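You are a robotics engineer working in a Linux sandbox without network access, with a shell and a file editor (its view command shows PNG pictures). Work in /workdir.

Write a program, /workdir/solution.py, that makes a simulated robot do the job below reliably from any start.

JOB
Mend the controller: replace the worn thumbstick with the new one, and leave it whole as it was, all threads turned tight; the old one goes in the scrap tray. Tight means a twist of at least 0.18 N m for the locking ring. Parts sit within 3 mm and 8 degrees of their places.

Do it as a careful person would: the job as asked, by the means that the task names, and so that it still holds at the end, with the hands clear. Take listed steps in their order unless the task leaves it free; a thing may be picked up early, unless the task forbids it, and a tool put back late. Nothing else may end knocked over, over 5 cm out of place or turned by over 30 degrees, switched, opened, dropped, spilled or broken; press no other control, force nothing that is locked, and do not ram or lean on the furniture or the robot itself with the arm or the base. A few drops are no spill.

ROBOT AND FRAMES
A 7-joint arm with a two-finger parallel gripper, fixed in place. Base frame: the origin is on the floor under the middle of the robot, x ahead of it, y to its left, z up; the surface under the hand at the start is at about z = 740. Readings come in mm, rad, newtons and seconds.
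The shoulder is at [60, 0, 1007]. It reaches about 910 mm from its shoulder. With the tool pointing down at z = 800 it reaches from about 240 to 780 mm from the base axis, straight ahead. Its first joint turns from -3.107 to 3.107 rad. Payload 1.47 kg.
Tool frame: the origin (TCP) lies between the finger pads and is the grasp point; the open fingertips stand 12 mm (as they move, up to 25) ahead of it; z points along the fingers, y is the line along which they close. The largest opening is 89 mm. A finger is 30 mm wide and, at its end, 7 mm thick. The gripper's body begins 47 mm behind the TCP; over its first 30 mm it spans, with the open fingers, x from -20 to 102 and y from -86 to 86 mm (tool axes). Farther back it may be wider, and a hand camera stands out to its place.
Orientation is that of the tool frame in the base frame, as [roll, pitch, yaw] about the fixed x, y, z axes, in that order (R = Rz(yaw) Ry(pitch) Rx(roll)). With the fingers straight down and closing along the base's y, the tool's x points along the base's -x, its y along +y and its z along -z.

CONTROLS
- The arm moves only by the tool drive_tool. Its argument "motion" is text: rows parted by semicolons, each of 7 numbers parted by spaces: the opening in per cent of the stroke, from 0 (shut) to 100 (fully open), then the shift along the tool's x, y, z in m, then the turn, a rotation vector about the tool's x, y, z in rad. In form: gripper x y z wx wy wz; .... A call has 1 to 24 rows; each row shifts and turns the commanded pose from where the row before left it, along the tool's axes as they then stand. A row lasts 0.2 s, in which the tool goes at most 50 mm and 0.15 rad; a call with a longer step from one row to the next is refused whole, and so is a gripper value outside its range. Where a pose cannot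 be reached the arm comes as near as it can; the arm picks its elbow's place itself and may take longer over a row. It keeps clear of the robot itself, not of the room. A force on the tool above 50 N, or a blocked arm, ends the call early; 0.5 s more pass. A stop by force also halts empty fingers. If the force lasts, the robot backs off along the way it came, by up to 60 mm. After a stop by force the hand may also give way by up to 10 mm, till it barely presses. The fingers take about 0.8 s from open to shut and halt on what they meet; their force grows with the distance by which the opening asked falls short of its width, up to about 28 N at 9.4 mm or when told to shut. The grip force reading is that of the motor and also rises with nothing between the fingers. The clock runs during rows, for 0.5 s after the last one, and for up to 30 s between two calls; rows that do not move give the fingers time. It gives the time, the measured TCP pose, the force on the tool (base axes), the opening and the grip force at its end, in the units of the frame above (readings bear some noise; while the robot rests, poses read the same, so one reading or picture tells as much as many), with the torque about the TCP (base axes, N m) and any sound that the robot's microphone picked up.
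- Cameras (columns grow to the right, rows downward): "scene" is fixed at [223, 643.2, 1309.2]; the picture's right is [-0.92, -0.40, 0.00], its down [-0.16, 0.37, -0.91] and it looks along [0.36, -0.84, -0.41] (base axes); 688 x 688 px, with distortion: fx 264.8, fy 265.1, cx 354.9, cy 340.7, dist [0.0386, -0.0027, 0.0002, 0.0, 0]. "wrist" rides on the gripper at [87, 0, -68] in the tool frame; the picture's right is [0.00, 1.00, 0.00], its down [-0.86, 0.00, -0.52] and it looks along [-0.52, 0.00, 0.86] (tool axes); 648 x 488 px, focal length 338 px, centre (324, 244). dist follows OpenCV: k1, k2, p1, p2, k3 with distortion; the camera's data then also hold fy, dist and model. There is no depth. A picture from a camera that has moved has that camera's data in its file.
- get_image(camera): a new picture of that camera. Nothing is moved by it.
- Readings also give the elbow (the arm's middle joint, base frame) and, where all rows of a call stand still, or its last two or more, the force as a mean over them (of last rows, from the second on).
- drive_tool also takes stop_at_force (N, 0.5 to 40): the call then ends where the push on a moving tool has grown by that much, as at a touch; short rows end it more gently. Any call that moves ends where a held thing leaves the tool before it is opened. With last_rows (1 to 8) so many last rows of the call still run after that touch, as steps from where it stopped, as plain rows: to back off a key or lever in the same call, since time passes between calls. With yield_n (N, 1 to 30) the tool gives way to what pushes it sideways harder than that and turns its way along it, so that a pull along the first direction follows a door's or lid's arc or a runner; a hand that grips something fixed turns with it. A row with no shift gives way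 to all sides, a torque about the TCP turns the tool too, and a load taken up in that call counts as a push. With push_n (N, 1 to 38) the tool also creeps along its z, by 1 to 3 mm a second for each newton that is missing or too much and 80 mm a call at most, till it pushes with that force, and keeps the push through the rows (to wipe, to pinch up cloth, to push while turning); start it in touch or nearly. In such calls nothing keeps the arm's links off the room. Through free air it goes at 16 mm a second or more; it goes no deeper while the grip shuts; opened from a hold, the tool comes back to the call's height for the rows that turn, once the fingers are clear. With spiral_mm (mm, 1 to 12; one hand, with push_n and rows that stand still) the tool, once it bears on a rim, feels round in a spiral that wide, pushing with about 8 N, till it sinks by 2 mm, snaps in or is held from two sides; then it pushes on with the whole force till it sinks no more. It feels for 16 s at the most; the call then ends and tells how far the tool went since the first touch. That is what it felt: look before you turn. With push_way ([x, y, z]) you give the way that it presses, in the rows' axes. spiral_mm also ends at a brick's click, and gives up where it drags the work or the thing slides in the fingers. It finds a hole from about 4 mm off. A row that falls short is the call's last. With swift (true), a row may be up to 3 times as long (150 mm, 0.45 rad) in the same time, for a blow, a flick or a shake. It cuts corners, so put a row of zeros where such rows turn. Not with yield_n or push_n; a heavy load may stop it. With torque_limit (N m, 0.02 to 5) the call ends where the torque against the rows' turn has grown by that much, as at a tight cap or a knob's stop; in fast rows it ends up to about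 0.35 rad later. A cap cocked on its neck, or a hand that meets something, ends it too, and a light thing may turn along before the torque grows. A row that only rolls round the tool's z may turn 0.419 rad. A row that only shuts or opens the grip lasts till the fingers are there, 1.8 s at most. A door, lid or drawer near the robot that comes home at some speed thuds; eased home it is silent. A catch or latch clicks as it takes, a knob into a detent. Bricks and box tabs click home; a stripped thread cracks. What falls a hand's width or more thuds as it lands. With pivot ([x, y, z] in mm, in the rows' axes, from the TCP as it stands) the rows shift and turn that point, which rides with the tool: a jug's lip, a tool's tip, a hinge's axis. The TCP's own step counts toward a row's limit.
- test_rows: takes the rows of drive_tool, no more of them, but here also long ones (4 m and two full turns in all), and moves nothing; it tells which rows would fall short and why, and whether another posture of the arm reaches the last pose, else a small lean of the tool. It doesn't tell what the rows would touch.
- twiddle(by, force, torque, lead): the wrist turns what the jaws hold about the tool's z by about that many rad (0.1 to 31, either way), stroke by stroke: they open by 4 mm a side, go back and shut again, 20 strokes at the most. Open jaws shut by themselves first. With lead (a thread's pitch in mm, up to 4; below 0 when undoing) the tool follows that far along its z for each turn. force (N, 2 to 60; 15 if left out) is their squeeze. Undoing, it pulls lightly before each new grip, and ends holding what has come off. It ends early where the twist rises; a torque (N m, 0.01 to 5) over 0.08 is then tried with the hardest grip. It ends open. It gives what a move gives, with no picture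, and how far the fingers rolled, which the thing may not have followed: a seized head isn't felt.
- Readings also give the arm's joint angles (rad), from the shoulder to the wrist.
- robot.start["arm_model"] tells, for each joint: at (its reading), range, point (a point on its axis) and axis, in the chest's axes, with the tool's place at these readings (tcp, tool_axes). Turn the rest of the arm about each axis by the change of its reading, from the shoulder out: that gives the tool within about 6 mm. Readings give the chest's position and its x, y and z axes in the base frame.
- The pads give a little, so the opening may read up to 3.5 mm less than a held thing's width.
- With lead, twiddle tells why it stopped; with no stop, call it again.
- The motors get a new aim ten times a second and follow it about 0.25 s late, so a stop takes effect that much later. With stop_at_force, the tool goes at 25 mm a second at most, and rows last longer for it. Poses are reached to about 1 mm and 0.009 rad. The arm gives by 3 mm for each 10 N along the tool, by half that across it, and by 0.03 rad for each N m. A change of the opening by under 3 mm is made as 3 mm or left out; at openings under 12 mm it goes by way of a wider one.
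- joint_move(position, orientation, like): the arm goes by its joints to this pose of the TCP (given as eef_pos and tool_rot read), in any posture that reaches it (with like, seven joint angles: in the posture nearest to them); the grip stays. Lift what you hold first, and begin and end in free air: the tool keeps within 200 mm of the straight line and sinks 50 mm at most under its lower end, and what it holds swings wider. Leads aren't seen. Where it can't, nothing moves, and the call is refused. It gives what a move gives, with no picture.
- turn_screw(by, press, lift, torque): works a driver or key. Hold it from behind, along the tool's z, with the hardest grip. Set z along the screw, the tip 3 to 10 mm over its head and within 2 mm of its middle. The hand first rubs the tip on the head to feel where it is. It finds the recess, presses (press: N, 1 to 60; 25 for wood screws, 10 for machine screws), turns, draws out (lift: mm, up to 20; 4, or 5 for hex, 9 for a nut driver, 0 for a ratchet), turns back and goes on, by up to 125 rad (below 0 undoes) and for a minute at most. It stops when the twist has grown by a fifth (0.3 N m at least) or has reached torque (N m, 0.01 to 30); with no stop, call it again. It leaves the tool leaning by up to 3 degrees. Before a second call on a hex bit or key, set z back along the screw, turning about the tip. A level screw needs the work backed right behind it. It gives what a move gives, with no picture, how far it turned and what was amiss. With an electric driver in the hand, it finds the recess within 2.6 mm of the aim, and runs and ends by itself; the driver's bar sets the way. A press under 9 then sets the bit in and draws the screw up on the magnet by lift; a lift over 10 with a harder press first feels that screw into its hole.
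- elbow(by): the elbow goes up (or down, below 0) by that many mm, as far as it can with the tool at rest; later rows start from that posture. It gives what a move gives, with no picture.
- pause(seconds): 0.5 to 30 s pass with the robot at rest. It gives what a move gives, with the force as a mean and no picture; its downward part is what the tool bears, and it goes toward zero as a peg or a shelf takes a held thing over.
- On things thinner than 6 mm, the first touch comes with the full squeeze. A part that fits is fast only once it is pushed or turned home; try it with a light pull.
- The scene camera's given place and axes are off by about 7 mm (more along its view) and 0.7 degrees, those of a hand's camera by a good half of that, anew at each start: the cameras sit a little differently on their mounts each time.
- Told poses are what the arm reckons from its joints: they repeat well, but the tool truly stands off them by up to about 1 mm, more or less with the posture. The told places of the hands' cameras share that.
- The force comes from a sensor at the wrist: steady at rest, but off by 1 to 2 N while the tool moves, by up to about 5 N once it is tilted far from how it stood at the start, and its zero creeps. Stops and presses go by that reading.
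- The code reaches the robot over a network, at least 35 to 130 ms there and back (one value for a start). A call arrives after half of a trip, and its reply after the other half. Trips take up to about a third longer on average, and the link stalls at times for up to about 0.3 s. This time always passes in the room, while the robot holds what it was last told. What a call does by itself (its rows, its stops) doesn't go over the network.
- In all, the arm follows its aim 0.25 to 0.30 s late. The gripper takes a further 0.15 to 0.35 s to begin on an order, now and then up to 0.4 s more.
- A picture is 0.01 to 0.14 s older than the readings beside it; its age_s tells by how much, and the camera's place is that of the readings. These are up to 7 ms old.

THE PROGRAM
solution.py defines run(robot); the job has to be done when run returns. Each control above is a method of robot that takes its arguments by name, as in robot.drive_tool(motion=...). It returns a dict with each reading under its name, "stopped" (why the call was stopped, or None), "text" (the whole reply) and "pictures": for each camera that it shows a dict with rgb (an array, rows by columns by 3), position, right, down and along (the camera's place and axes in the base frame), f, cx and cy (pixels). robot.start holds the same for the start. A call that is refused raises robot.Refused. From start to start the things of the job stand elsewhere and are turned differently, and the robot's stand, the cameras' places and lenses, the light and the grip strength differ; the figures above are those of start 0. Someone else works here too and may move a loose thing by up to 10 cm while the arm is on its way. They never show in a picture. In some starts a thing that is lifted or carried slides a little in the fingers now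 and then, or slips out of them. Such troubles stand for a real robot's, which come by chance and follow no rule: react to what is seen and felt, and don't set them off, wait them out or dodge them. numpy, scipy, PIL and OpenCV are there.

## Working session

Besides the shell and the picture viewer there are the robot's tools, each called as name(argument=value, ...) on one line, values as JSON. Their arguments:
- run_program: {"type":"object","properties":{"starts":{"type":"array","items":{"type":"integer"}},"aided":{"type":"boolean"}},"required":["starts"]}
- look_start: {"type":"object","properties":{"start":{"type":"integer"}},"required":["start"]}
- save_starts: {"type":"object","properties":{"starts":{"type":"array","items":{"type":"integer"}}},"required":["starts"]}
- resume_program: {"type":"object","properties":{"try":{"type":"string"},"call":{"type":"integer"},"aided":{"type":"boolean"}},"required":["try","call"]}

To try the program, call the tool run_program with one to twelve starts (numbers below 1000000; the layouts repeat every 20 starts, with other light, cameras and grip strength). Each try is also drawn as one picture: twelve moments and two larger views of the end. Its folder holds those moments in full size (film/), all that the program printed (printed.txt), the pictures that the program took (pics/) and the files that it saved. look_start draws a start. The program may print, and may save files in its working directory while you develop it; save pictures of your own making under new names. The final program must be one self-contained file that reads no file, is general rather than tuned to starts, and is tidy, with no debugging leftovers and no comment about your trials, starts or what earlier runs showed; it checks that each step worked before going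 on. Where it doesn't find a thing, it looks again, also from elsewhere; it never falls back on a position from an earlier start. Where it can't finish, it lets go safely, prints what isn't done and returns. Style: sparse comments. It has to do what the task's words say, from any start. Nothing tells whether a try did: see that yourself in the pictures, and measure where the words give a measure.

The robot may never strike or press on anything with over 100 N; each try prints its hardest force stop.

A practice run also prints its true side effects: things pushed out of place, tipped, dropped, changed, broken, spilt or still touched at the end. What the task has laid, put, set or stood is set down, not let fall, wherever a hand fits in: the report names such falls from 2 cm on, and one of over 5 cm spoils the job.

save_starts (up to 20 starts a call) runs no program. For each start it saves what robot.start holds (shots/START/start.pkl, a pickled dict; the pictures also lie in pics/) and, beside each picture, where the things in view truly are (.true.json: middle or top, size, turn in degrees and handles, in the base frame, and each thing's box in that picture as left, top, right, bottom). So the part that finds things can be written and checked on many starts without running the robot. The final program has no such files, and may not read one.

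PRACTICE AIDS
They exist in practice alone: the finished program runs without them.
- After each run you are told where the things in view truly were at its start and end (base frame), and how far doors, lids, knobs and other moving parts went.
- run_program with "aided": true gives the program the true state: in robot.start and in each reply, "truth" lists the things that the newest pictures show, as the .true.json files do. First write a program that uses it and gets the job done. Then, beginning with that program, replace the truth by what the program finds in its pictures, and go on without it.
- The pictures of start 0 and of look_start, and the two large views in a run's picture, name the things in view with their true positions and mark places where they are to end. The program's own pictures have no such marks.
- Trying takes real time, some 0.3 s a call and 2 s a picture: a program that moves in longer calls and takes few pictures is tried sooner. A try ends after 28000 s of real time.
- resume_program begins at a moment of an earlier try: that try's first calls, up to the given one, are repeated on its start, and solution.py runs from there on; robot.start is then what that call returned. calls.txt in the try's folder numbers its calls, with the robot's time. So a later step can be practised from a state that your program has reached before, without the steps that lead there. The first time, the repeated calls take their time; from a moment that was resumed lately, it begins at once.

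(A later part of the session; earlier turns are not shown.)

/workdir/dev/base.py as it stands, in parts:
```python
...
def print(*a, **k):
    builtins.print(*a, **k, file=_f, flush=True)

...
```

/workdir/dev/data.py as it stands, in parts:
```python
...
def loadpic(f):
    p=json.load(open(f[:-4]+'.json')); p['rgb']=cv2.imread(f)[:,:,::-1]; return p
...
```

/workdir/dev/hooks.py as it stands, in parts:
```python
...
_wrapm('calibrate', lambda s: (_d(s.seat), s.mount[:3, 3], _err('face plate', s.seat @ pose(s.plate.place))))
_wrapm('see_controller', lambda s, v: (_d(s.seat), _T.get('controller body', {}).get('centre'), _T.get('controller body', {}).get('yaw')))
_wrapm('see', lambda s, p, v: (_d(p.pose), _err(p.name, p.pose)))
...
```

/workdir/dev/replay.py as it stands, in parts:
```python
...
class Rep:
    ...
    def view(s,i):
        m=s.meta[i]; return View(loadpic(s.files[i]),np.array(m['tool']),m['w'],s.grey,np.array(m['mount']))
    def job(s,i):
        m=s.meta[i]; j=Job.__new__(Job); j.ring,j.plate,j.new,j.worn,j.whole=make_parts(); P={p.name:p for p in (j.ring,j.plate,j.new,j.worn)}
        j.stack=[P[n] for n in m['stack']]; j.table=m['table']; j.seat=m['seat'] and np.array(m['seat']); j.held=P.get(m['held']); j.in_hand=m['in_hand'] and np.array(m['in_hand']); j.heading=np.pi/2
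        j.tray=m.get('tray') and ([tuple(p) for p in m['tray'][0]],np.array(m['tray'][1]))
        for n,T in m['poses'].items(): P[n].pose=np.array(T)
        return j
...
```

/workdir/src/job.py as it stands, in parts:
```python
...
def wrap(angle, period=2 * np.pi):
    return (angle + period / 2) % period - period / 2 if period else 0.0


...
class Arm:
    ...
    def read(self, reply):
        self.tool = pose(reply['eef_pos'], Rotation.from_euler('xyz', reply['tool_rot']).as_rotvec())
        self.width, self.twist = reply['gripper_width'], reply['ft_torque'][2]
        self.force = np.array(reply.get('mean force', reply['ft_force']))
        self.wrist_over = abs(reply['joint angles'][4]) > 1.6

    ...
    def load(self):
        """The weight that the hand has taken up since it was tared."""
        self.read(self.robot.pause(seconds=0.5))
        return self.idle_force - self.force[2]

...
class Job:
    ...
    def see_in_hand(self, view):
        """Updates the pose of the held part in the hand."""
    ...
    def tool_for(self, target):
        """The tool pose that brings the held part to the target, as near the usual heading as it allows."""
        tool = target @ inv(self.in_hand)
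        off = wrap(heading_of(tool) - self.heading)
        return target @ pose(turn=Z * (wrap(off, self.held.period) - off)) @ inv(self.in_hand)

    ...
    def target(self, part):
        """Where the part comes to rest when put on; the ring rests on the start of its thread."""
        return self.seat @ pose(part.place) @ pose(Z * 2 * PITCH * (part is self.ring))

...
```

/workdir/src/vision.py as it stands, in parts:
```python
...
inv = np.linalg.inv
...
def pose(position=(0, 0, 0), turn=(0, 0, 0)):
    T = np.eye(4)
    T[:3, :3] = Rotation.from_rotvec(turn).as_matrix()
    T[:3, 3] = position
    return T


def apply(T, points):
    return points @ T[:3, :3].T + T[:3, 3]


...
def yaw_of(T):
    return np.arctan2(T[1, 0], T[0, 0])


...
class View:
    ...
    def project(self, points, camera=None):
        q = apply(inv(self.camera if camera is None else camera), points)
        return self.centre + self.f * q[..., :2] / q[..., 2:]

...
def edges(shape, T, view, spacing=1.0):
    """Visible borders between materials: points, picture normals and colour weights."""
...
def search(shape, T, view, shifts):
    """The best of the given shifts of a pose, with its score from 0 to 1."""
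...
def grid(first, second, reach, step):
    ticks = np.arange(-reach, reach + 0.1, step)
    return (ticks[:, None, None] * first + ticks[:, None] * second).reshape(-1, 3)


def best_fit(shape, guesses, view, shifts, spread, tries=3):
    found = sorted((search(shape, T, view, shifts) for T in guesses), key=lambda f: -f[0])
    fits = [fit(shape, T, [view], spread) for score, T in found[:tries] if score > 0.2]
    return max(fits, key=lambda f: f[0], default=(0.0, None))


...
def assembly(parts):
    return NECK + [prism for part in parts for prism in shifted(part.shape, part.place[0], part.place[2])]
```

```bash
cd /workdir && cat src/vision.py
```

```text
"""Replaces the worn thumbstick of a controller.

The wrist camera finds the parts by fitting their shapes to the edges in its pictures, and the last
millimetres are felt. Lengths are in mm, and poses are 4 x 4 matrices.
"""
from contextlib import suppress
from dataclasses import dataclass
from itertools import product

import cv2
import numpy as np
from scipy.spatial.transform import Rotation

X, Y, Z = np.eye(3)
inv = np.linalg.inv

# ---------------------------------------------------------------- shapes

OPEN, HIDDEN, ORANGE, DARK, WHITE, TAN, BLUE, BLACK, SHELL, GREEN, FRAME, RED = range(12)
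COLOUR = np.array([
    [0.72, 0.72, 0.72], [0.0, 0.0, 0.0], [0.95, 0.56, 0.29], [0.36, 0.39, 0.44],
    [1.1, 1.14, 1.2], [0.79, 0.74, 0.61], [0.27, 0.44, 0.78], [0.17, 0.18, 0.19],
    [0.8, 0.84, 0.9], [0.14, 0.28, 0.21], [0.24, 0.25, 0.26], [0.86, 0.29, 0.28]])
COLOURFUL = np.isin(range(12), (ORANGE, TAN, BLUE, GREEN, RED))

# A shape is a list of prisms: (material, bottom, top, outline, hole or None).
# An outline is a circle (x, y, radius) or a rectangle (x, y, half x, half y).
RING = [(ORANGE, 0, 8.5, (0, 0, 28.1), (0, 0, 25.8)),
        (ORANGE, 8.5, 11.45, (0, 0, 28.1), (0, 0, 21.65)),
        (ORANGE, 11.45, 12.35, (0, 0, 27.25), (0, 0, 21.65))]
PLATE = [(BLACK, -0.05, 0, (0, 0, 18.5), None),
         (DARK, 0, 3.15, (0, 0, 20.5), None),
         (DARK, 3.15, 4.65, (0, 0, 24.3), None),
         (DARK, 4.65, 14.7, (0, 0, 21.2), None),
         (DARK, 14.7, 15.7, (0, 0, 20.4), None),
         (HIDDEN, 14.7, 15.8, (5, 0, 9.6), None),
         (WHITE, 15.7, 17.9, (-12.1, 7.05, 4.05), None),
         (WHITE, 15.7, 17.9, (-12.1, -7.05, 4.05), None)]
NECK = [(HIDDEN, -20, -0.2, (0, 0, 30), None),
        (SHELL, -0.1, 0, (0, 0, 28), (0, 0, 21.5)),
        (SHELL, 0, 7.7, (0, 0, 24.1), (0, 0, 21.75)),
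        (GREEN, -0.1, 0, (0, 0, 21.5), None),
        (FRAME, 0, 4.3, (5, 0, 11.65, 11.65), (5, 0, 9.65, 9.65)),
        (HIDDEN, 0, 2, (-13, 7.5, 3.5), None),
        (HIDDEN, 0, 2, (-13, -7.5, 3.5), None)]


def stick_shape(base, cap):
    return [(base, 0, 10.5, (0, 0, 8.9, 8.9), None),
            (cap, 10.5, 21.6, (0, 0, 5.65), None),
            (cap, 21.6, 28.4, (0, 0, 7.8), None),
            (cap, 28.4, 29.2, (0, 0, 7.05), None)]


def shifted(shape, x, z):
    def move(outline):
        return outline and (outline[0] + x, *outline[1:])
    return [(m, lo + z, hi + z, move(outer), move(hole)) for m, lo, hi, outer, hole in shape]


def tip_ahead(width):
    return float(np.interp(width, [0, 16, 27, 43, 49, 57, 65, 76, 89],
                           [24.2, 25.1, 25.2, 23.8, 23, 21.6, 20, 16.8, 12.2]))


def finger_shape(width):
    tip = tip_ahead(width)
    return [prism for side in (-1, 1) for prism in (
        (HIDDEN, tip - 38, tip + 0.7, (0, side * (width / 2 + 4), 12, 4.3), None),
        (HIDDEN, -60, tip - 19, (0, side * (width / 2 + 20), 16, 14), None))]


# ---------------------------------------------------------------- poses

def pose(position=(0, 0, 0), turn=(0, 0, 0)):
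    T = np.eye(4)
    T[:3, :3] = Rotation.from_rotvec(turn).as_matrix()
    T[:3, 3] = position
    return T


def apply(T, points):
    return points @ T[:3, :3].T + T[:3, 3]


def moved(T, shift):
    T = T.copy()
    T[:3, 3] += shift
    return T


def yaw_of(T):
    return np.arctan2(T[1, 0], T[0, 0])


def tilt_of(T):
    return np.degrees(np.arccos(np.clip(T[2, 2], -1, 1)))


# ---------------------------------------------------------------- edge fitting

class View:
    """A wrist picture, scaled so that the table is neutral grey of value 1."""

    def __init__(self, picture, tool, width, grey, mount):
        self.image = cv2.GaussianBlur(picture['rgb'].astype(np.float32), (0, 0), 0.7) / grey
        self.told = np.eye(4)
        self.told[:3] = np.transpose([picture[k] for k in ('right', 'down', 'along', 'position')])
        self.camera = self.told @ mount
        self.f, self.centre = picture['f'], np.array([picture['cx'], picture['cy']]) - 0.5
        self.tool = tool
        self.screens = [(finger_shape(width), tool)]

    def project(self, points, camera=None):
        q = apply(inv(self.camera if camera is None else camera), points)
        return self.centre + self.f * q[..., :2] / q[..., 2:]

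    def rays(self, pixels):
        q = (np.asarray(pixels, float) - self.centre) / self.f
        return np.concatenate([q, np.ones_like(q[..., :1])], -1) @ self.camera[:3, :3].T

    def sample(self, pixels):
        return cv2.remap(self.image, pixels.astype(np.float32), None, cv2.INTER_LINEAR,
                         borderMode=cv2.BORDER_REPLICATE)


def slab(origin, d, low, high):
    d = np.where(abs(d) < 1e-9, 1e-9, d)
    a, b = (low - origin) / d, (high - origin) / d
    return np.minimum(a, b), np.maximum(a, b)


def crossing(eye, d, outline):
    """Where rays enter and leave an endless prism."""
    x, y = eye[0] - outline[0], eye[1] - outline[1]
    if len(outline) == 4:
        a = slab(x, d[:, 0], -outline[2], outline[2])
        b = slab(y, d[:, 1], -outline[3], outline[3])
        return np.maximum(a[0], b[0]), np.minimum(a[1], b[1])
    a = d[:, 0] ** 2 + d[:, 1] ** 2 + 1e-12
    mid = -(x * d[:, 0] + y * d[:, 1]) / a
    gap = mid ** 2 - (x * x + y * y - outline[2] ** 2) / a
    half = np.sign(gap) * np.sqrt(abs(gap))
    return mid - half, mid + half


def materials(view, scene, pixels):
    """The material that each pixel should show."""
    rays = view.rays(pixels)
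    depth, label = np.full(len(rays), np.inf), np.full(len(rays), OPEN)
    for shape, T in scene:
        eye, d = apply(inv(T), view.camera[:3, 3]), rays @ T[:3, :3]
        for material, low, high, outline, hole in shape:
            a, b = slab(eye[2], d[:, 2], low, high), crossing(eye, d, outline)
            enter, leave = np.maximum(a[0], b[0]), np.minimum(a[1], b[1])
            if hole:
                c = crossing(eye, d, hole)
                enter = np.where((c[0] < enter) & (enter < c[1]), c[1], enter)
            hit = (enter < leave) & (enter < depth) & (enter > 0)
            depth[hit], label[hit] = enter[hit], material
    return label


def wire(shape, eye, spacing):
    """Points and tangents along all lines of a shape that may show as edges."""
    points, tangents = [], []

    def line(a, b):
        a, b = np.array(a, float), np.array(b, float)
        n = int(np.linalg.norm(b - a) / spacing)
        points.append(a + (b - a) * (np.arange(n)[:, None] + 0.5) / max(n, 1))
        tangents.append(np.tile((b - a) / np.linalg.norm(b - a), (n, 1)))

    for material, low, high, *outlines in shape:
        for x, y, *size in filter(None, outlines if material != HIDDEN else ()):
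            if len(size) == 2:
                posts = [(x + i * size[0], y + j * size[1]) for i, j in ((1, 1), (-1, 1), (-1, -1), (1, -1))]
                for z in (low, high):
                    for k in range(4):
                        line((*posts[k - 1], z), (*posts[k], z))
            else:
                a = np.linspace(0, 2 * np.pi, int(2 * np.pi * size[0] / spacing), endpoint=False)
                for z in (low, high):
                    points.append(np.c_[x + size[0] * np.cos(a), y + size[0] * np.sin(a), 0 * a + z])
                    tangents.append(np.c_[-np.sin(a), np.cos(a), 0 * a])
                facing = np.arctan2(eye[1] - y, eye[0] - x)
                aside = np.arccos(min(1, size[0] / (np.hypot(eye[0] - x, eye[1] - y) + 1e-9)))
                posts = [(x + size[0] * np.cos(facing + s), y + size[0] * np.sin(facing + s))
                         for s in (-aside, aside)]
            for post in posts:
                line((*post, low), (*post, high))
    return np.vstack(points), np.vstack(tangents)


def edges(shape, T, view, spacing=1.0):
    """Visible borders between materials: points, picture normals and colour weights."""
    points, tangents = wire(shape, apply(inv(T), view.camera[:3, 3]), spacing)
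    pixels = view.project(apply(T, points))
    along = view.project(apply(T, points + 0.1 * tangents)) - pixels
    normals = along[:, ::-1] * [1, -1] / (np.linalg.norm(along, axis=1)[:, None] + 1e-9)
    probes = np.vstack([pixels + s * normals for s in (-2, -0.03, 0.03, 2)])
    far_a, a, b, far_b = materials(view, [(shape, T)] + view.screens, probes).reshape(4, -1)
    size = np.array(view.image.shape[1::-1])
    keep = ((a != b) & (a == far_a) & (b == far_b) & (a != HIDDEN) & (b != HIDDEN)
            & (pixels > 4).all(1) & (pixels < size - 5).all(1))
    a, b = a[keep], b[keep]
    step = COLOUR[b] - COLOUR[a]
    weights = step - (0.85 * (COLOURFUL[a] | COLOURFUL[b]) * step.mean(1))[:, None]
    weights /= (weights * step).sum(1, keepdims=True)
    return points[keep], normals[keep], weights


def contrast(view, pixels, normals, weights, half):
    """The colour step across each edge, as a share of the expected step."""
    step = view.sample(pixels + half * normals) - view.sample(pixels - half * normals)
    return (step * weights).sum(-1)


def search(shape, T, view, shifts):
    """The best of the given shifts of a pose, with its score from 0 to 1."""
    points, normals, weights = edges(shape, T, view, 2.0)
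    if len(points) < 8:
        return 0.0, T
    pixels = view.project(apply(T, points) + shifts[:, None])
    scores = np.clip(contrast(view, pixels, normals, weights, 2.0) / 0.6, -0.3, 1).mean(1)
    return scores.max(), moved(T, shifts[scores.argmax()])


def match(shape, T, view, reach):
    """Pairs edge points with the edges near them; also gives how many were looked for."""
    points, normals, weights = edges(shape, T, view)
    if not len(points):
        return points, normals, normals, 0
    pixels = view.project(apply(T, points))
    steps = np.arange(-reach - 0.5, reach + 0.6, 0.5)
    c = contrast(view, pixels + steps[:, None, None] * normals, normals, weights, 1.0)
    peaks = (c[1:-1] >= c[:-2]) & (c[1:-1] > c[2:]) & (c[1:-1] > 0.1)
    rank = peaks * np.minimum(c[1:-1], 0.5) / (1 + (steps[1:-1, None] / reach) ** 2)
    k, i = rank.argmax(0) + 1, np.arange(len(points))
    left, mid, right = c[k - 1, i], c[k, i], c[k + 1, i]
    offset = steps[k] + 0.25 * (right - left) / np.maximum(2 * mid - left - right, 1e-6)
    found = peaks.any(0)
    return points[found], normals[found], (pixels + offset[:, None] * normals)[found], len(points)


def solve(residual, x, spread, scale):
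    """Robust least squares, with a prior of the given spread about zero."""
    for _ in range(4):
        r = residual(x * spread)
        J = np.transpose([(residual((x + 1e-3 * e) * spread) - r) / 1e-3 for e in np.eye(len(x))])
        JW = J.T / (1 + (r / scale) ** 2) ** 2
        x = x - np.linalg.solve(JW @ J + np.eye(len(x)), JW @ r + x)
    return x


def misfit(view, T, pairs, camera=None):
    points, normals, seen, _ = pairs
    return ((view.project(apply(T, points), camera) - seen) * normals).sum(1)


def fit(shape, guess, views, spread):
    """Refines a pose; gives the share of the edges that agree with it, and the pose."""
    def unpack(v):
        return pose(guess[:3, 3] + v[:3], v[3:]) @ moved(guess, -guess[:3, 3])

    x, spread = np.zeros(6), np.array(spread)
    for reach in (5, 4, 3, 2, 2):
        pairs = [(view, match(shape, unpack(x * spread), view, reach)) for view in views]
        x = solve(lambda v: np.concatenate([misfit(view, unpack(v), p) for view, p in pairs]), x, spread, reach / 2)
    T = unpack(x * spread)
    return min(np.sum(abs(misfit(view, T, p)) < 1) / max(30, p[3]) for view, p in pairs), T


def grid(first, second, reach, step):
    ticks = np.arange(-reach, reach + 0.1, step)
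    return (ticks[:, None, None] * first + ticks[:, None] * second).reshape(-1, 3)


def best_fit(shape, guesses, view, shifts, spread, tries=3):
    found = sorted((search(shape, T, view, shifts) for T in guesses), key=lambda f: -f[0])
    fits = [fit(shape, T, [view], spread) for score, T in found[:tries] if score > 0.2]
    return max(fits, key=lambda f: f[0], default=(0.0, None))


def keep_depth(T, before, view, point):
    """One picture tells little along the line of sight: a pose that has hardly moved keeps its distance."""
    sight = apply(before, point) - view.camera[:3, 3]
    shift = apply(T, point) - apply(before, point)
    along = sight * (shift @ sight) / (sight @ sight)
    return moved(T, -along) if np.linalg.norm(along) < 5 and np.linalg.norm(shift - along) < 3 else T


def settle(T, view, levels):
    """Slides an upright pose along the line of sight onto the level that it nearly stands on."""
    rise = min((level - T[2, 3] for level in levels), key=lambda rise: abs(rise - 0.4))
    sight = apply(T, 10 * Z) - view.camera[:3, 3]
    return moved(T, sight * rise / sight[2]) if abs(rise) < 2.6 and tilt_of(T) < 4 else T


def calibrate(shape, sightings, level):
    """The camera's true place on the hand, from views of one upright thing at a known level."""
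    pairs = [match(shape, T, view, 2) for view, T in sightings]
    x, y = np.mean([T[:2, 3] for _, T in sightings], 0)
    start = pose([x, y, level], [0, 0, yaw_of(sightings[-1][1])])
    spread = np.array([5, 5, 8, 0.007, 0.007, 0.007, 10, 10, 0.1])

    def unpack(v):
        return pose(v[:3], v[3:6]), start @ pose([v[6], v[7], 0], [0, 0, v[8]])

    def residual(v):
        mount, T = unpack(v)
        return np.concatenate([misfit(view, T, p, view.told @ mount) for (view, _), p in zip(sightings, pairs)])

    x = np.zeros(9)
    for scale in (100, 5, 1):
        x = solve(residual, x, spread, scale)
    return (*unpack(x * spread), np.median(abs(residual(x * spread))))


# ---------------------------------------------------------------- finding things

AGREE = 0.5     # the share of a shape's edges that has to show
TRAY_FLOOR = 4.0
CELL = 2.0
FLOOR_PLAN = np.stack(np.meshgrid(np.arange(100, 1000, CELL), np.arange(-700, 700, CELL), indexing='ij'), -1)


def from_above(view, z):
    """The picture laid on the floor plan at that height, black where nothing is seen."""
    points = np.dstack([FLOOR_PLAN, np.full(FLOOR_PLAN.shape[:2], z)])
    pixels = view.project(points)
    ahead = (points - view.camera[:3, 3]) @ view.camera[:3, 2] > 1
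    seen = ahead & (pixels > 0).all(-1) & (pixels < view.image.shape[1::-1]).all(-1)
    return view.sample(np.where(seen[..., None], pixels, 0)) * seen[..., None]


def tint(colour):
    """Red over green and green over blue, as logarithms."""
    return -np.diff(np.log(colour + 0.1), axis=-1)


def looks_like(colour, material, strictness=0.0):
    own, light = tint(COLOUR[material]), colour.mean(-1) / COLOUR[material].mean()
    if not COLOURFUL[material]:
        return (np.linalg.norm(tint(colour) - own, axis=-1) < 0.085) & (light > 0.3) & (light < 1.9 - 0.8 * strictness)
    along, aside = np.moveaxis(tint(colour) @ [[own[0], -own[1]], [own[1], own[0]]] / (own @ own), -1, 0)
    return (along > 0.42 + 0.45 * strictness) & (along < 1.8) & (abs(aside) < 0.1 + 0.3 * along)


def outlines(mask):
    contours = cv2.findContours(mask.astype(np.uint8), cv2.RETR_LIST, cv2.CHAIN_APPROX_SIMPLE)[0]
    return [FLOOR_PLAN[c[:, 0, 1], c[:, 0, 0]].astype(np.float32) for c in contours]


def spots(part, view, level):
    """Middles of the patches that have about the part's colours and size."""
    plan, found = from_above(view, level + part.height / 2), []
    main = FLOOR_PLAN[looks_like(plan, part.colours[0])]
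    for material, strictness in product(part.colours, (0, 0.5, 1)):
        share = cv2.GaussianBlur(looks_like(plan, material, strictness).astype(np.float32), (0, 0), 1)
        for outline in outlines(share > 0.4):
            middle, radius = cv2.minEnclosingCircle(outline)
            if (0.25 < radius / part.size < 1.2 and all(np.hypot(*(middle - f)) > 6 for f in found)
                    and np.sum(np.hypot(*(main - middle).T) < part.size) * CELL ** 2 > 0.1 * part.size ** 2):
                found.append(np.array(middle))
    return found


def colouring(part, T, view):
    """How fully the picture shows the part's main colour where it should, from 0 to 1."""
    ticks = np.linspace(-1, 1, 31) * (0.6 * part.size + 12)
    across = (ticks[:, None, None] * view.camera[:3, 0] + ticks[:, None] * view.camera[:3, 1]).reshape(-1, 3)
    pixels = view.project(apply(T, part.middle) + across)
    own = materials(view, [(part.shape, T)] + view.screens, pixels) == part.colours[0]
    own &= (pixels > 0).all(1) & (pixels < view.image.shape[1::-1]).all(1)
    if own.sum() < 6:
        return 0.0
    share = looks_like(view.sample(pixels[None, own]), part.colours[0]).mean()
    return min(1.0, share / (0.4 if COLOURFUL[part.colours[0]] else 0.7))


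def fit_resting(part, view, point):
    """The best of the ways in which the part could rest on a level near the point."""
    return best_fit(part.shape, [moved(T, point) for T in part.rests], view, grid(X, Y, 13.5, 1.5),
                    [5, 5, 4, 0.03, 0.03, 0.2])


def fit_propped(part, view, point):
    """The same for a part that leans on something, at any tilt."""
    leans = [moved(T, point) @ pose(Z * part.height / 2, np.radians(tilt) * Y) @ pose(-part.middle)
             for T in turns(30) for tilt in (20, 40, 65, 90, 125, 155)]
    rough = sorted((search(part.shape, T, view, grid(X, Y, 13.5, 1.5)) for T in leans), key=lambda f: -f[0])
    spins = [pose(turn=a * Z) for a in np.arange(0, part.period + 0.1, 0.4)]
    return best_fit(part.shape, [T @ spin for _, T in rough[:5] for spin in spins], view, grid(X, Y, 3, 1.5),
                    [5, 5, 4, 0.15, 0.15, 0.2])


def find(part, view, level, near=(0, 0), radius=np.inf, ways=(fit_resting,)):
    """Poses of the part on about that level, the likeliest first."""
    fits = [way(part, view, [*p, level]) for p in spots(part, view, level) for way in ways
            if np.hypot(*(p - near[:2])) < radius]
    fits = [(q * colouring(part, T, view), T) for q, T in fits if q > AGREE]
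    return sorted((f for f in fits if f[0] > AGREE), key=lambda f: -f[0])


def confirm(part, T, first, second):
    """How well a pose found in one view holds in another, and the pose that suits both."""
    sight = T[:3, 3] - first.camera[:3, 3]
    score, T = search(part.shape, T, second, np.arange(-20, 21)[:, None] * sight / np.linalg.norm(sight))
    if score < 0.2:
        return 0.0, T
    _, T = fit(part.shape, T, [first, second], [4, 4, 4, 0.15, 0.15, 0.2])
    return min(fit(part.shape, T, [view], [0.3] * 3 + [0.005] * 3)[0] * colouring(part, T, view)
               for view in (first, second)), T


def find_tray(view, table):
    """The shape and pose of the red tray's floor, if the tray is in full view."""
    tints = tint(from_above(view, table + 18))
    for outline in outlines((tints[..., 0] > 0.45) & (tints[..., 1] < 0.3)):
        middle, size, angle = cv2.minAreaRect(outline)
        if 75 < min(size) < 125 and 95 < max(size) < 150:
            return ([(RED, -3, -1, (0, 0, size[0] / 2, size[1] / 2), None)],
                    pose([*middle, table + TRAY_FLOOR], np.radians(angle) * Z))
    return None


def bare_table(view, table):
    plan = from_above(view, table)
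    light = cv2.GaussianBlur(plan.mean(-1), (0, 0), 1)
    rough = cv2.morphologyEx(np.log(light + 0.1), cv2.MORPH_GRADIENT, np.ones((3, 3)))
    plain = (abs(tint(plan)) < 0.1).all(-1) & (light > 0.5) & (rough < 0.08)
    _, labels, stats, _ = cv2.connectedComponentsWithStats(plain.astype(np.uint8), connectivity=4)
    return plain & (labels == stats[:, cv2.CC_STAT_AREA][1:].argmax() + 1 if plain.any() else plain)


# ---------------------------------------------------------------- the parts

def turns(step, span=360):
    return [pose(turn=np.radians(a) * Z) for a in range(0, span, step)]


@dataclass(eq=False)
class Part:
    name: str
    shape: list
    colours: tuple
    size: float
    height: float
    rests: list                 # the ways in which it can lie on a level
    width: float = 0.0          # between the pads
    waist: float = 0.0          # height at which it is gripped
    bite: float = 0.0           # how far the fingertips reach past the waist
    entry: float = 0.0          # height over its place from which it may touch
    place: tuple = (0, 0, 0)    # on the controller, from the middle of the circuit board
    period: float = 0.0         # of its symmetry; 0 if it is round
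    side_grips: tuple = ()      # when it lies: height on its axis, swing, slide, width
    pose: np.ndarray = None

    @property
    def middle(self):
        return Z * max(top for _, _, top, _, _ in self.shape) / 2


def make_stick(name, base, cap):
    lying = pose([-12, 0, 9], np.radians(92) * Y)
    side_grips = [(25, 0, 0, 15.6), (3, 0, 0, 17.8)] + [(14.6, np.pi / 2, slide, 29.2) for slide in (0, 8, -8)]
    return Part(name, stick_shape(base, cap), (base, cap), 22, 18, turns(15, 90) + [T @ lying for T in turns(15)],
                width=15.6, waist=25, bite=10, entry=7, place=(5, 0, 0.4), period=np.pi / 2, side_grips=side_grips)


def make_parts():
    ring = Part('locking ring', RING, (ORANGE,), 57, 12, [pose(), pose([0, 0, 12.35], np.pi * X)],
                width=56, waist=6, bite=3.3, entry=12, place=(0, 0, 1))
    plate = Part('face plate', PLATE, (DARK,), 46, 20, turns(15) + [pose([0, 0, 17], np.pi * X)],
                 width=42.3, waist=11, bite=3.8, entry=26, place=(0, 0, 5), period=2 * np.pi)
    new = make_stick('new thumbstick', BLUE, BLACK)
    worn = make_stick('worn thumbstick', TAN, TAN)
    whole = Part('controller', assembly([worn, plate, ring]), (ORANGE,), 57, 16, turns(15))
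    return ring, plate, new, worn, whole


def assembly(parts):
    return NECK + [prism for part in parts for prism in shifted(part.shape, part.place[0], part.place[2])]
```

```bash
cd /workdir && cat dev/hover_eval.py; cat dev/replay.py
```

```text
from replay import *
from multiprocessing import Pool
import re
def one(d):
    R=Rep(d); out=[]
    L=open(R.d+'/log.txt').read()
    for m in re.finditer(r'pic (\d+)\n  see_in_hand True[^\n]*\nFEEL_IN\n((?:   #[^\n]*\n)*) = feel_in (\w+)',L):
        i=int(m[1])
        if i>=len(R.files): continue
        j=R.job(i); t={x['name']:x for x in R.meta[i]['truth'] or [] if 'centre' in x}
        if j.held is not j.ring or 'face plate' not in t or t['face plate']['centre'][2]>786: continue
        v=R.view(i); j.see_in_hand(v); H=v.tool@j.in_hand; c=apply(H,6.2*Z)[:2]
        true=np.array(t['face plate']['centre'][:2])-t['locking ring']['centre'][:2]
        old=j.seat[:2,3]-c
        q1,T=best_fit(assembly(j.stack),[j.seat],v,grid(X,Y,4,1),[2,2,.1,.001,.001,.03]); a=T[:2,3]-c if q1 else old*np.nan
        v.screens.append((assembly(j.stack[:1]),j.seat))
        q2,T=best_fit(j.plate.shape,[j.seat@pose(j.plate.place)],v,grid(X,Y,4,1),[2,2,.1,.001,.001,.03]); b=T[:2,3]-c if q2 else old*np.nan
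        rows=[l for l in m[2].split('\n') if 'STOP' in l]
        P=np.array([[float(x) for x in re.search(r'\[([^\]]*)\]',l)[1].split(',')] for l in rows]).reshape(-1,3)
        out.append((d,i,true,old,a,b,q1,q2,P-[*v.tool[:2,3],j.tool_for(j.target(j.ring))[2,3]],m[3]))
    return out
if __name__=='__main__':
    D=[d.split('/')[-1] for p in sys.argv[1:] for d in sorted(glob.glob('/workdir/runs/%s_start*'%p))]
    O=sum(Pool(8).map(one,D),[])
    import pickle; pickle.dump(O,open('hover.pkl','wb'))
    for k,n in ((3,'old'),(4,'assembly'),(5,'plate')):
        E=np.array([o[k]-o[2] for o in O]); print(n,len(E),np.nanmean(E,0),np.nanstd(E,0),np.nanmax(abs(E),0))
    print(np.percentile([o[6] for o in O],[0,10,50]),np.percentile([o[7] for o in O],[0,10,50]))
import sys,glob,json,numpy as np,cv2
from data import loadpic,draw,sheet
exec(open('/workdir/src/vision.py').read()+open('/workdir/src/job.py').read())
np.set_printoptions(precision=2,suppress=True,linewidth=180)
class Rep:
    def __init__(s,name):
        s.d='/workdir/runs/'+name; s.meta=json.load(open(s.d+'/meta.json'))
        s.files=sorted(glob.glob(s.d+'/pics/*wrist.png'))[1:]
        s.grey=np.median(loadpic(s.files[0])['rgb'][:300,100:-100].reshape(-1,3),0).astype(np.float32)
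    def view(s,i):
        m=s.meta[i]; return View(loadpic(s.files[i]),np.array(m['tool']),m['w'],s.grey,np.array(m['mount']))
    def job(s,i):
        m=s.meta[i]; j=Job.__new__(Job); j.ring,j.plate,j.new,j.worn,j.whole=make_parts(); P={p.name:p for p in (j.ring,j.plate,j.new,j.worn)}
        j.stack=[P[n] for n in m['stack']]; j.table=m['table']; j.seat=m['seat'] and np.array(m['seat']); j.held=P.get(m['held']); j.in_hand=m['in_hand'] and np.array(m['in_hand']); j.heading=np.pi/2
        j.tray=m.get('tray') and ([tuple(p) for p in m['tray'][0]],np.array(m['tray'][1]))
        for n,T in m['poses'].items(): P[n].pose=np.array(T)
        return j
ring,plate,new,worn,whole=make_parts()
```

```bash
cd /workdir && ls runs/042_start318; cat runs/042_start318/printed.txt | head; python3 - <<'E'
import glob,json
for d in sorted(glob.glob('runs/03[34]_*')+glob.glob('runs/04[12]_*')):
    try: M=json.load(open(d+'/meta.json'))
    except Exception as e: continue
    ys=[]
    for m in M:
        for t in m['truth'] or []:
            if t['name'].startswith('new') and 'centre' in t:
                y=round(t['yaw'])
                if not ys or abs(ys[-1]-y)>4: ys.append(y)
    print(d[5:],ys)
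E
```

```text
calls.txt
film
film.png
log.txt
meta.json
pics
printed.txt
solution.py
The controller is mended.
033_start0 [-98, -71]
033_start1 [-49, 115, 131, 90]
033_start10 [-74, -89]
033_start13 [-89]
033_start17 [-51, -89]
033_start2 [-75, -88, -93]
033_start3 [-117, -91]
033_start4 [-81, -55]
033_start5 [-51, -89]
033_start6 [-118, 73, -118, -90]
033_start7 [-124, -89]
033_start8 [-110, -88]
034_start0 [-98, 4, 99, 54, -7, 0]
034_start10 [-74, -66, -92]
034_start11 [-121, -88]
034_start12 [-55, 86, 105, 91]
034_start14 [-78, -89]
034_start15 [-80, -88]
034_start16 [-74]
034_start18 [-46, -90, 140, -91, -57, 99, 91]
034_start19 [-104, -89]
034_start3 [-117, -89]
034_start6 [-118, -112, -63, -89, 171, -169, 94, -85, -76, -87, -92]
034_start9 [-57, -95, -90]
041_start200 [-98, -90]
041_start201 [-49, -59, -81, -89]
041_start202 [-75, -88]
041_start203 [-117, -90]
041_start204 [-81, -90]
041_start205 [-51, -89]
041_start206 [-118, -89]
041_start207 [-124, -88]
041_start208 [-110, -83, -88]
041_start209 [-57, -90]
041_start210 [-74, -89]
041_start211 [-121, -90]
042_start312 [-55, -108, -102, -96, -91]
042_start313 [-89]
042_start314 [-78, -89, -121, -57, -92, -121, -58, -92, -120, -58, -92, -121, -58, -92, -121, -58, -92, -121, -58, -92, -120, -57, -92]
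042_start315 [-80, -90]
042_start316 [-74, -88]
042_start317 [-51, -90]
042_start318 [-46, -1]
042_start319 [-104, -89]
042_start320 [-98, -91]
042_start321 [-49, -89]
042_start322 [-75, -84, -89]
042_start323 [-117, -90]
```

```bash
cd /workdir/dev && cat > sticklook.py <<'E'
from replay import *
tiles=[]
for d in ['034_start6','034_start18','034_start0','042_start318']:
    R=Rep(d)
    for i,m in enumerate(R.meta[:len(R.files)]):
        t=[t for t in m['truth'] or [] if t['name'].startswith('new') and 'centre' in t]
        if not t: continue
        v=R.view(i); c=np.array(t[0]['centre'],float); dist=np.linalg.norm(c-v.camera[:3,3])
        if dist>175: continue
        p=v.project(c); r=int(24*v.f/dist)
        im=loadpic(R.files[i])['rgb']; x,y=p.astype(int)
        if x-r<0 or y-r<0 or x+r>648 or y+r>488: continue
        tile=cv2.resize(im[y-r:y+r,x-r:x+r],(200,200),interpolation=cv2.INTER_CUBIC).copy()
        cv2.putText(tile,'%d/%d'%(t[0]['yaw'],t[0]['tilt']),(3,14),0,0.45,(255,255,0),1); tiles.append(tile)
print(len(tiles)); tiles=tiles[::max(1,len(tiles)//28)][:28]
while len(tiles)%7: tiles.append(tiles[0]*0)
cv2.imwrite('/tmp/sticks.png',np.vstack([np.hstack(tiles[i:i+7]) for i in range(0,len(tiles),7)])[...,::-1])
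E
OMP_NUM_THREADS=1 python3 sticklook.py
```

```text
81
```

View /tmp/sticks.png

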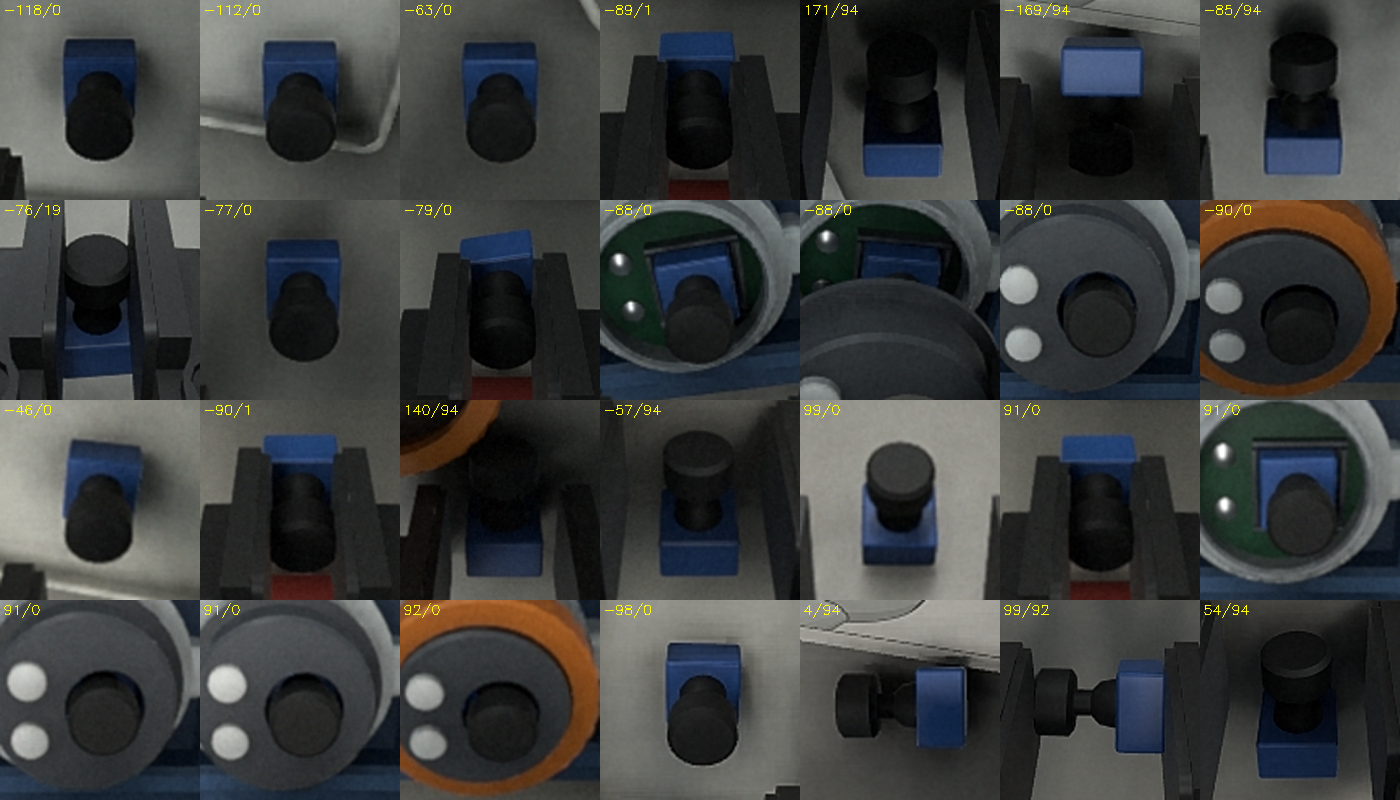

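```bash
cd /workdir/dev && cat > hover_eval2.py <<'E'
from replay import *
from multiprocessing import Pool
import re
def one(d):
    R=Rep(d); out=[]
    L=open(R.d+'/log.txt').read()
    for m in re.finditer(r'pic (\d+)\n  see_in_hand True[^\n]*\nFEEL_IN\n((?:   #[^\n]*\n)*) = feel_in (\w+)',L):
        i=int(m[1])
        if i>=len(R.files): continue
        j=R.job(i); t={x['name']:x for x in R.meta[i]['truth'] or [] if 'centre' in x}
        v=R.view(i); j.see_in_hand(v); H=v.tool@j.in_hand
        old=j.seat.copy()
        q1,T=best_fit(assembly(j.stack),[j.seat],v,grid(X,Y,4,1),[2,2,.1,.001,.001,.03])
        rows=[l for l in m[2].split('\n') if 'STOP' in l]
        P=np.array([[float(x) for x in re.search(r'\[([^\]]*)\]',l)[1].split(',')] for l in rows]).reshape(-1,3)
        tool=j.tool_for(j.target(j.held))
        rel=None
        if 'controller body' in t and j.held.name in t:
            b=t['controller body']; B=pose([*b['centre'][:2],0],np.radians(b['yaw']+90)*Z)
            rel=(B,np.array(t[j.held.name]['centre'][:2])-apply(H,j.held.middle)[:2])
        out.append(dict(d=d,i=i,part=j.held.name,q=q1,old=old,T=T,P=P-tool[:3,3],ok=m[3],rel=rel,n=len(edges(assembly(j.stack),j.seat,v)[0])))
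    return out
if __name__=='__main__':
    D=[d.split('/')[-1] for p in sys.argv[1:] for d in sorted(glob.glob('/workdir/runs/%s_start*'%p))]
    O=sum(Pool(8).map(one,D),[])
    import pickle; pickle.dump(O,open('hover2.pkl','wb'))
    for n in ('new thumbstick','face plate','locking ring'):
        S=[o for o in O if o['part']==n]
        print(n,len(S),'q',np.percentile([o['q'] for o in S],[0,10,50]),'edges',np.percentile([o['n'] for o in S],[0,50]),'pecks',np.bincount([len(o['P']) for o in S]))
        D_=np.array([[*(o['T']-o['old'])[:2,3],np.degrees(wrap(yaw_of(o['T'])-yaw_of(o['old'])))] for o in S if o['T'] is not None]); print('  shift',D_.mean(0),D_.std(0),abs(D_).max(0))
        for key in ('old','T'):
            E=np.array([[*(apply(inv(o['rel'][0]),np.r_[o[key][:2,3]+o['rel'][1],0])[:2]),np.degrees(wrap(yaw_of(o[key])-yaw_of(o['rel'][0])))] for o in S if o['rel'] and o['T'] is not None])
            print('  ',key,len(E),np.median(E,0),E.std(0),abs(E-np.median(E,0)).max(0))
        print('  last z ok',np.sort([o['P'][-1,2] for o in S if o['ok']=='True' and len(o['P'])]).round(1))
        print('  miss z',np.sort(np.concatenate([o['P'][:-1 if o['ok']=='True' else None,2] for o in S])).round(1))
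E
export OMP_NUM_THREADS=1 OPENBLAS_NUM_THREADS=1; time python3 hover_eval2.py 033 034 041 042
```

```text
new thumbstick 51 q [0.51 0.8  0.84] edges [207. 227.] pecks [ 3 31  8  5  1  3]
  shift [-0.12  0.24  0.05] [0.41 0.43 0.35] [1.48 2.19 1.15]
   old 51 [38.13  0.4   0.02] [0.55 0.89 0.65] [1.5  2.69 1.62]
   T 51 [37.95  0.67  0.2 ] [0.46 0.64 0.73] [1.29 1.75 1.63]
  last z ok [-1.3 -1.1 -1.  -0.9 -0.9 -0.9 -0.9 -0.8 -0.8 -0.8 -0.8 -0.7 -0.7 -0.7 -0.7 -0.6 -0.6 -0.6 -0.6 -0.6 -0.6 -0.6 -0.5 -0.5 -0.5 -0.5 -0.5 -0.4 -0.4 -0.4 -0.4 -0.4 -0.4 -0.4 -0.4
 -0.4 -0.4 -0.3 -0.3 -0.1  0.   0.1  1.5  3.1  3.5]
  miss z [2.5 2.6 2.6 2.7 2.8 2.9 2.9 3.  3.  3.  3.1 3.3 3.3 3.3 3.4 3.4 3.4 3.5 3.5 3.6 3.7 3.7 3.7 3.7 3.7 3.8 3.9 4.  4.  4.  4.1 4.1 4.2 4.3 4.4 4.5]
face plate 46 q [0.65 0.76 0.84] edges [190. 220.] pecks [ 0 41  3  1  0  1]
  shift [-0.09  0.06  0.09] [0.46 0.4  0.47] [1.32 1.82 1.18]
   old 46 [38.2   0.3  -0.34] [0.57 0.68 0.69] [1.31 1.67 1.42]
   T 46 [38.    0.32 -0.25] [0.5  0.58 0.67] [1.15 1.29 1.54]
  last z ok [-0.4 -0.4 -0.3 -0.1  0.   0.   0.1  0.1  0.1  0.1  0.1  0.2  0.2  0.3  0.3  0.4  0.4  0.4  0.4  0.4  0.4  0.4  0.5  0.5  0.5  0.6  0.6  0.6  0.6  0.6  0.6  0.6  0.7  0.7  0.7
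  0.7  0.7  0.8  0.8  0.9  0.9  0.9  0.9  0.9  1. ]
  miss z [ 1.5  2.   2.1  2.2  2.2  2.3  2.5  2.5  2.9 10.7]
locking ring 54 q [0.24 0.72 0.83] edges [168. 196.] pecks [ 0 34  4  1  4 11]
  shift [0.16 0.09 0.12] [0.74 0.95 0.53] [2.59 4.24 1.71]
   old 54 [38.22 -0.02  0.18] [1.02 0.96 0.81] [3.82 2.41 2.34]
   T 54 [38.13  0.06  0.4 ] [0.57 0.98 0.89] [1.71 4.21 2.42]
  last z ok [-0.9 -0.7 -0.6 -0.6 -0.6 -0.6 -0.6 -0.6 -0.5 -0.5 -0.5 -0.5 -0.4 -0.3 -0.3 -0.3 -0.3 -0.3 -0.3 -0.2 -0.2 -0.2 -0.1 -0.1 -0.1 -0.   0.   0.   0.   0.1  0.1  0.1  0.2  0.2  0.2
  0.3  0.3  0.3  0.3  0.4  0.4  0.6  0.7  1. ]
  miss z [ 1.6  1.7  2.8  4.1  5.2  5.5  5.5  5.6  5.7  5.7  5.8  5.8  5.8  5.9  5.9  5.9  5.9  5.9  5.9  6.   6.   6.   6.   6.   6.   6.1  6.1  6.1  6.2  6.2  6.2  6.2  6.2  6.3  6.3
  6.3  6.3  6.3  6.3  6.3  6.3  6.4  6.4  6.4  6.4  6.4  6.4  6.4  6.5  6.5  6.5  6.6  6.6  6.6  6.7  6.8  6.8  6.9  6.9  6.9  7.1  7.2  9.5 13.6 13.8 14.  14.1 14.4 14.4 14.5
 14.8 14.9]
real	0m6.629s
user	0m12.078s
sys	0m0.222s
```

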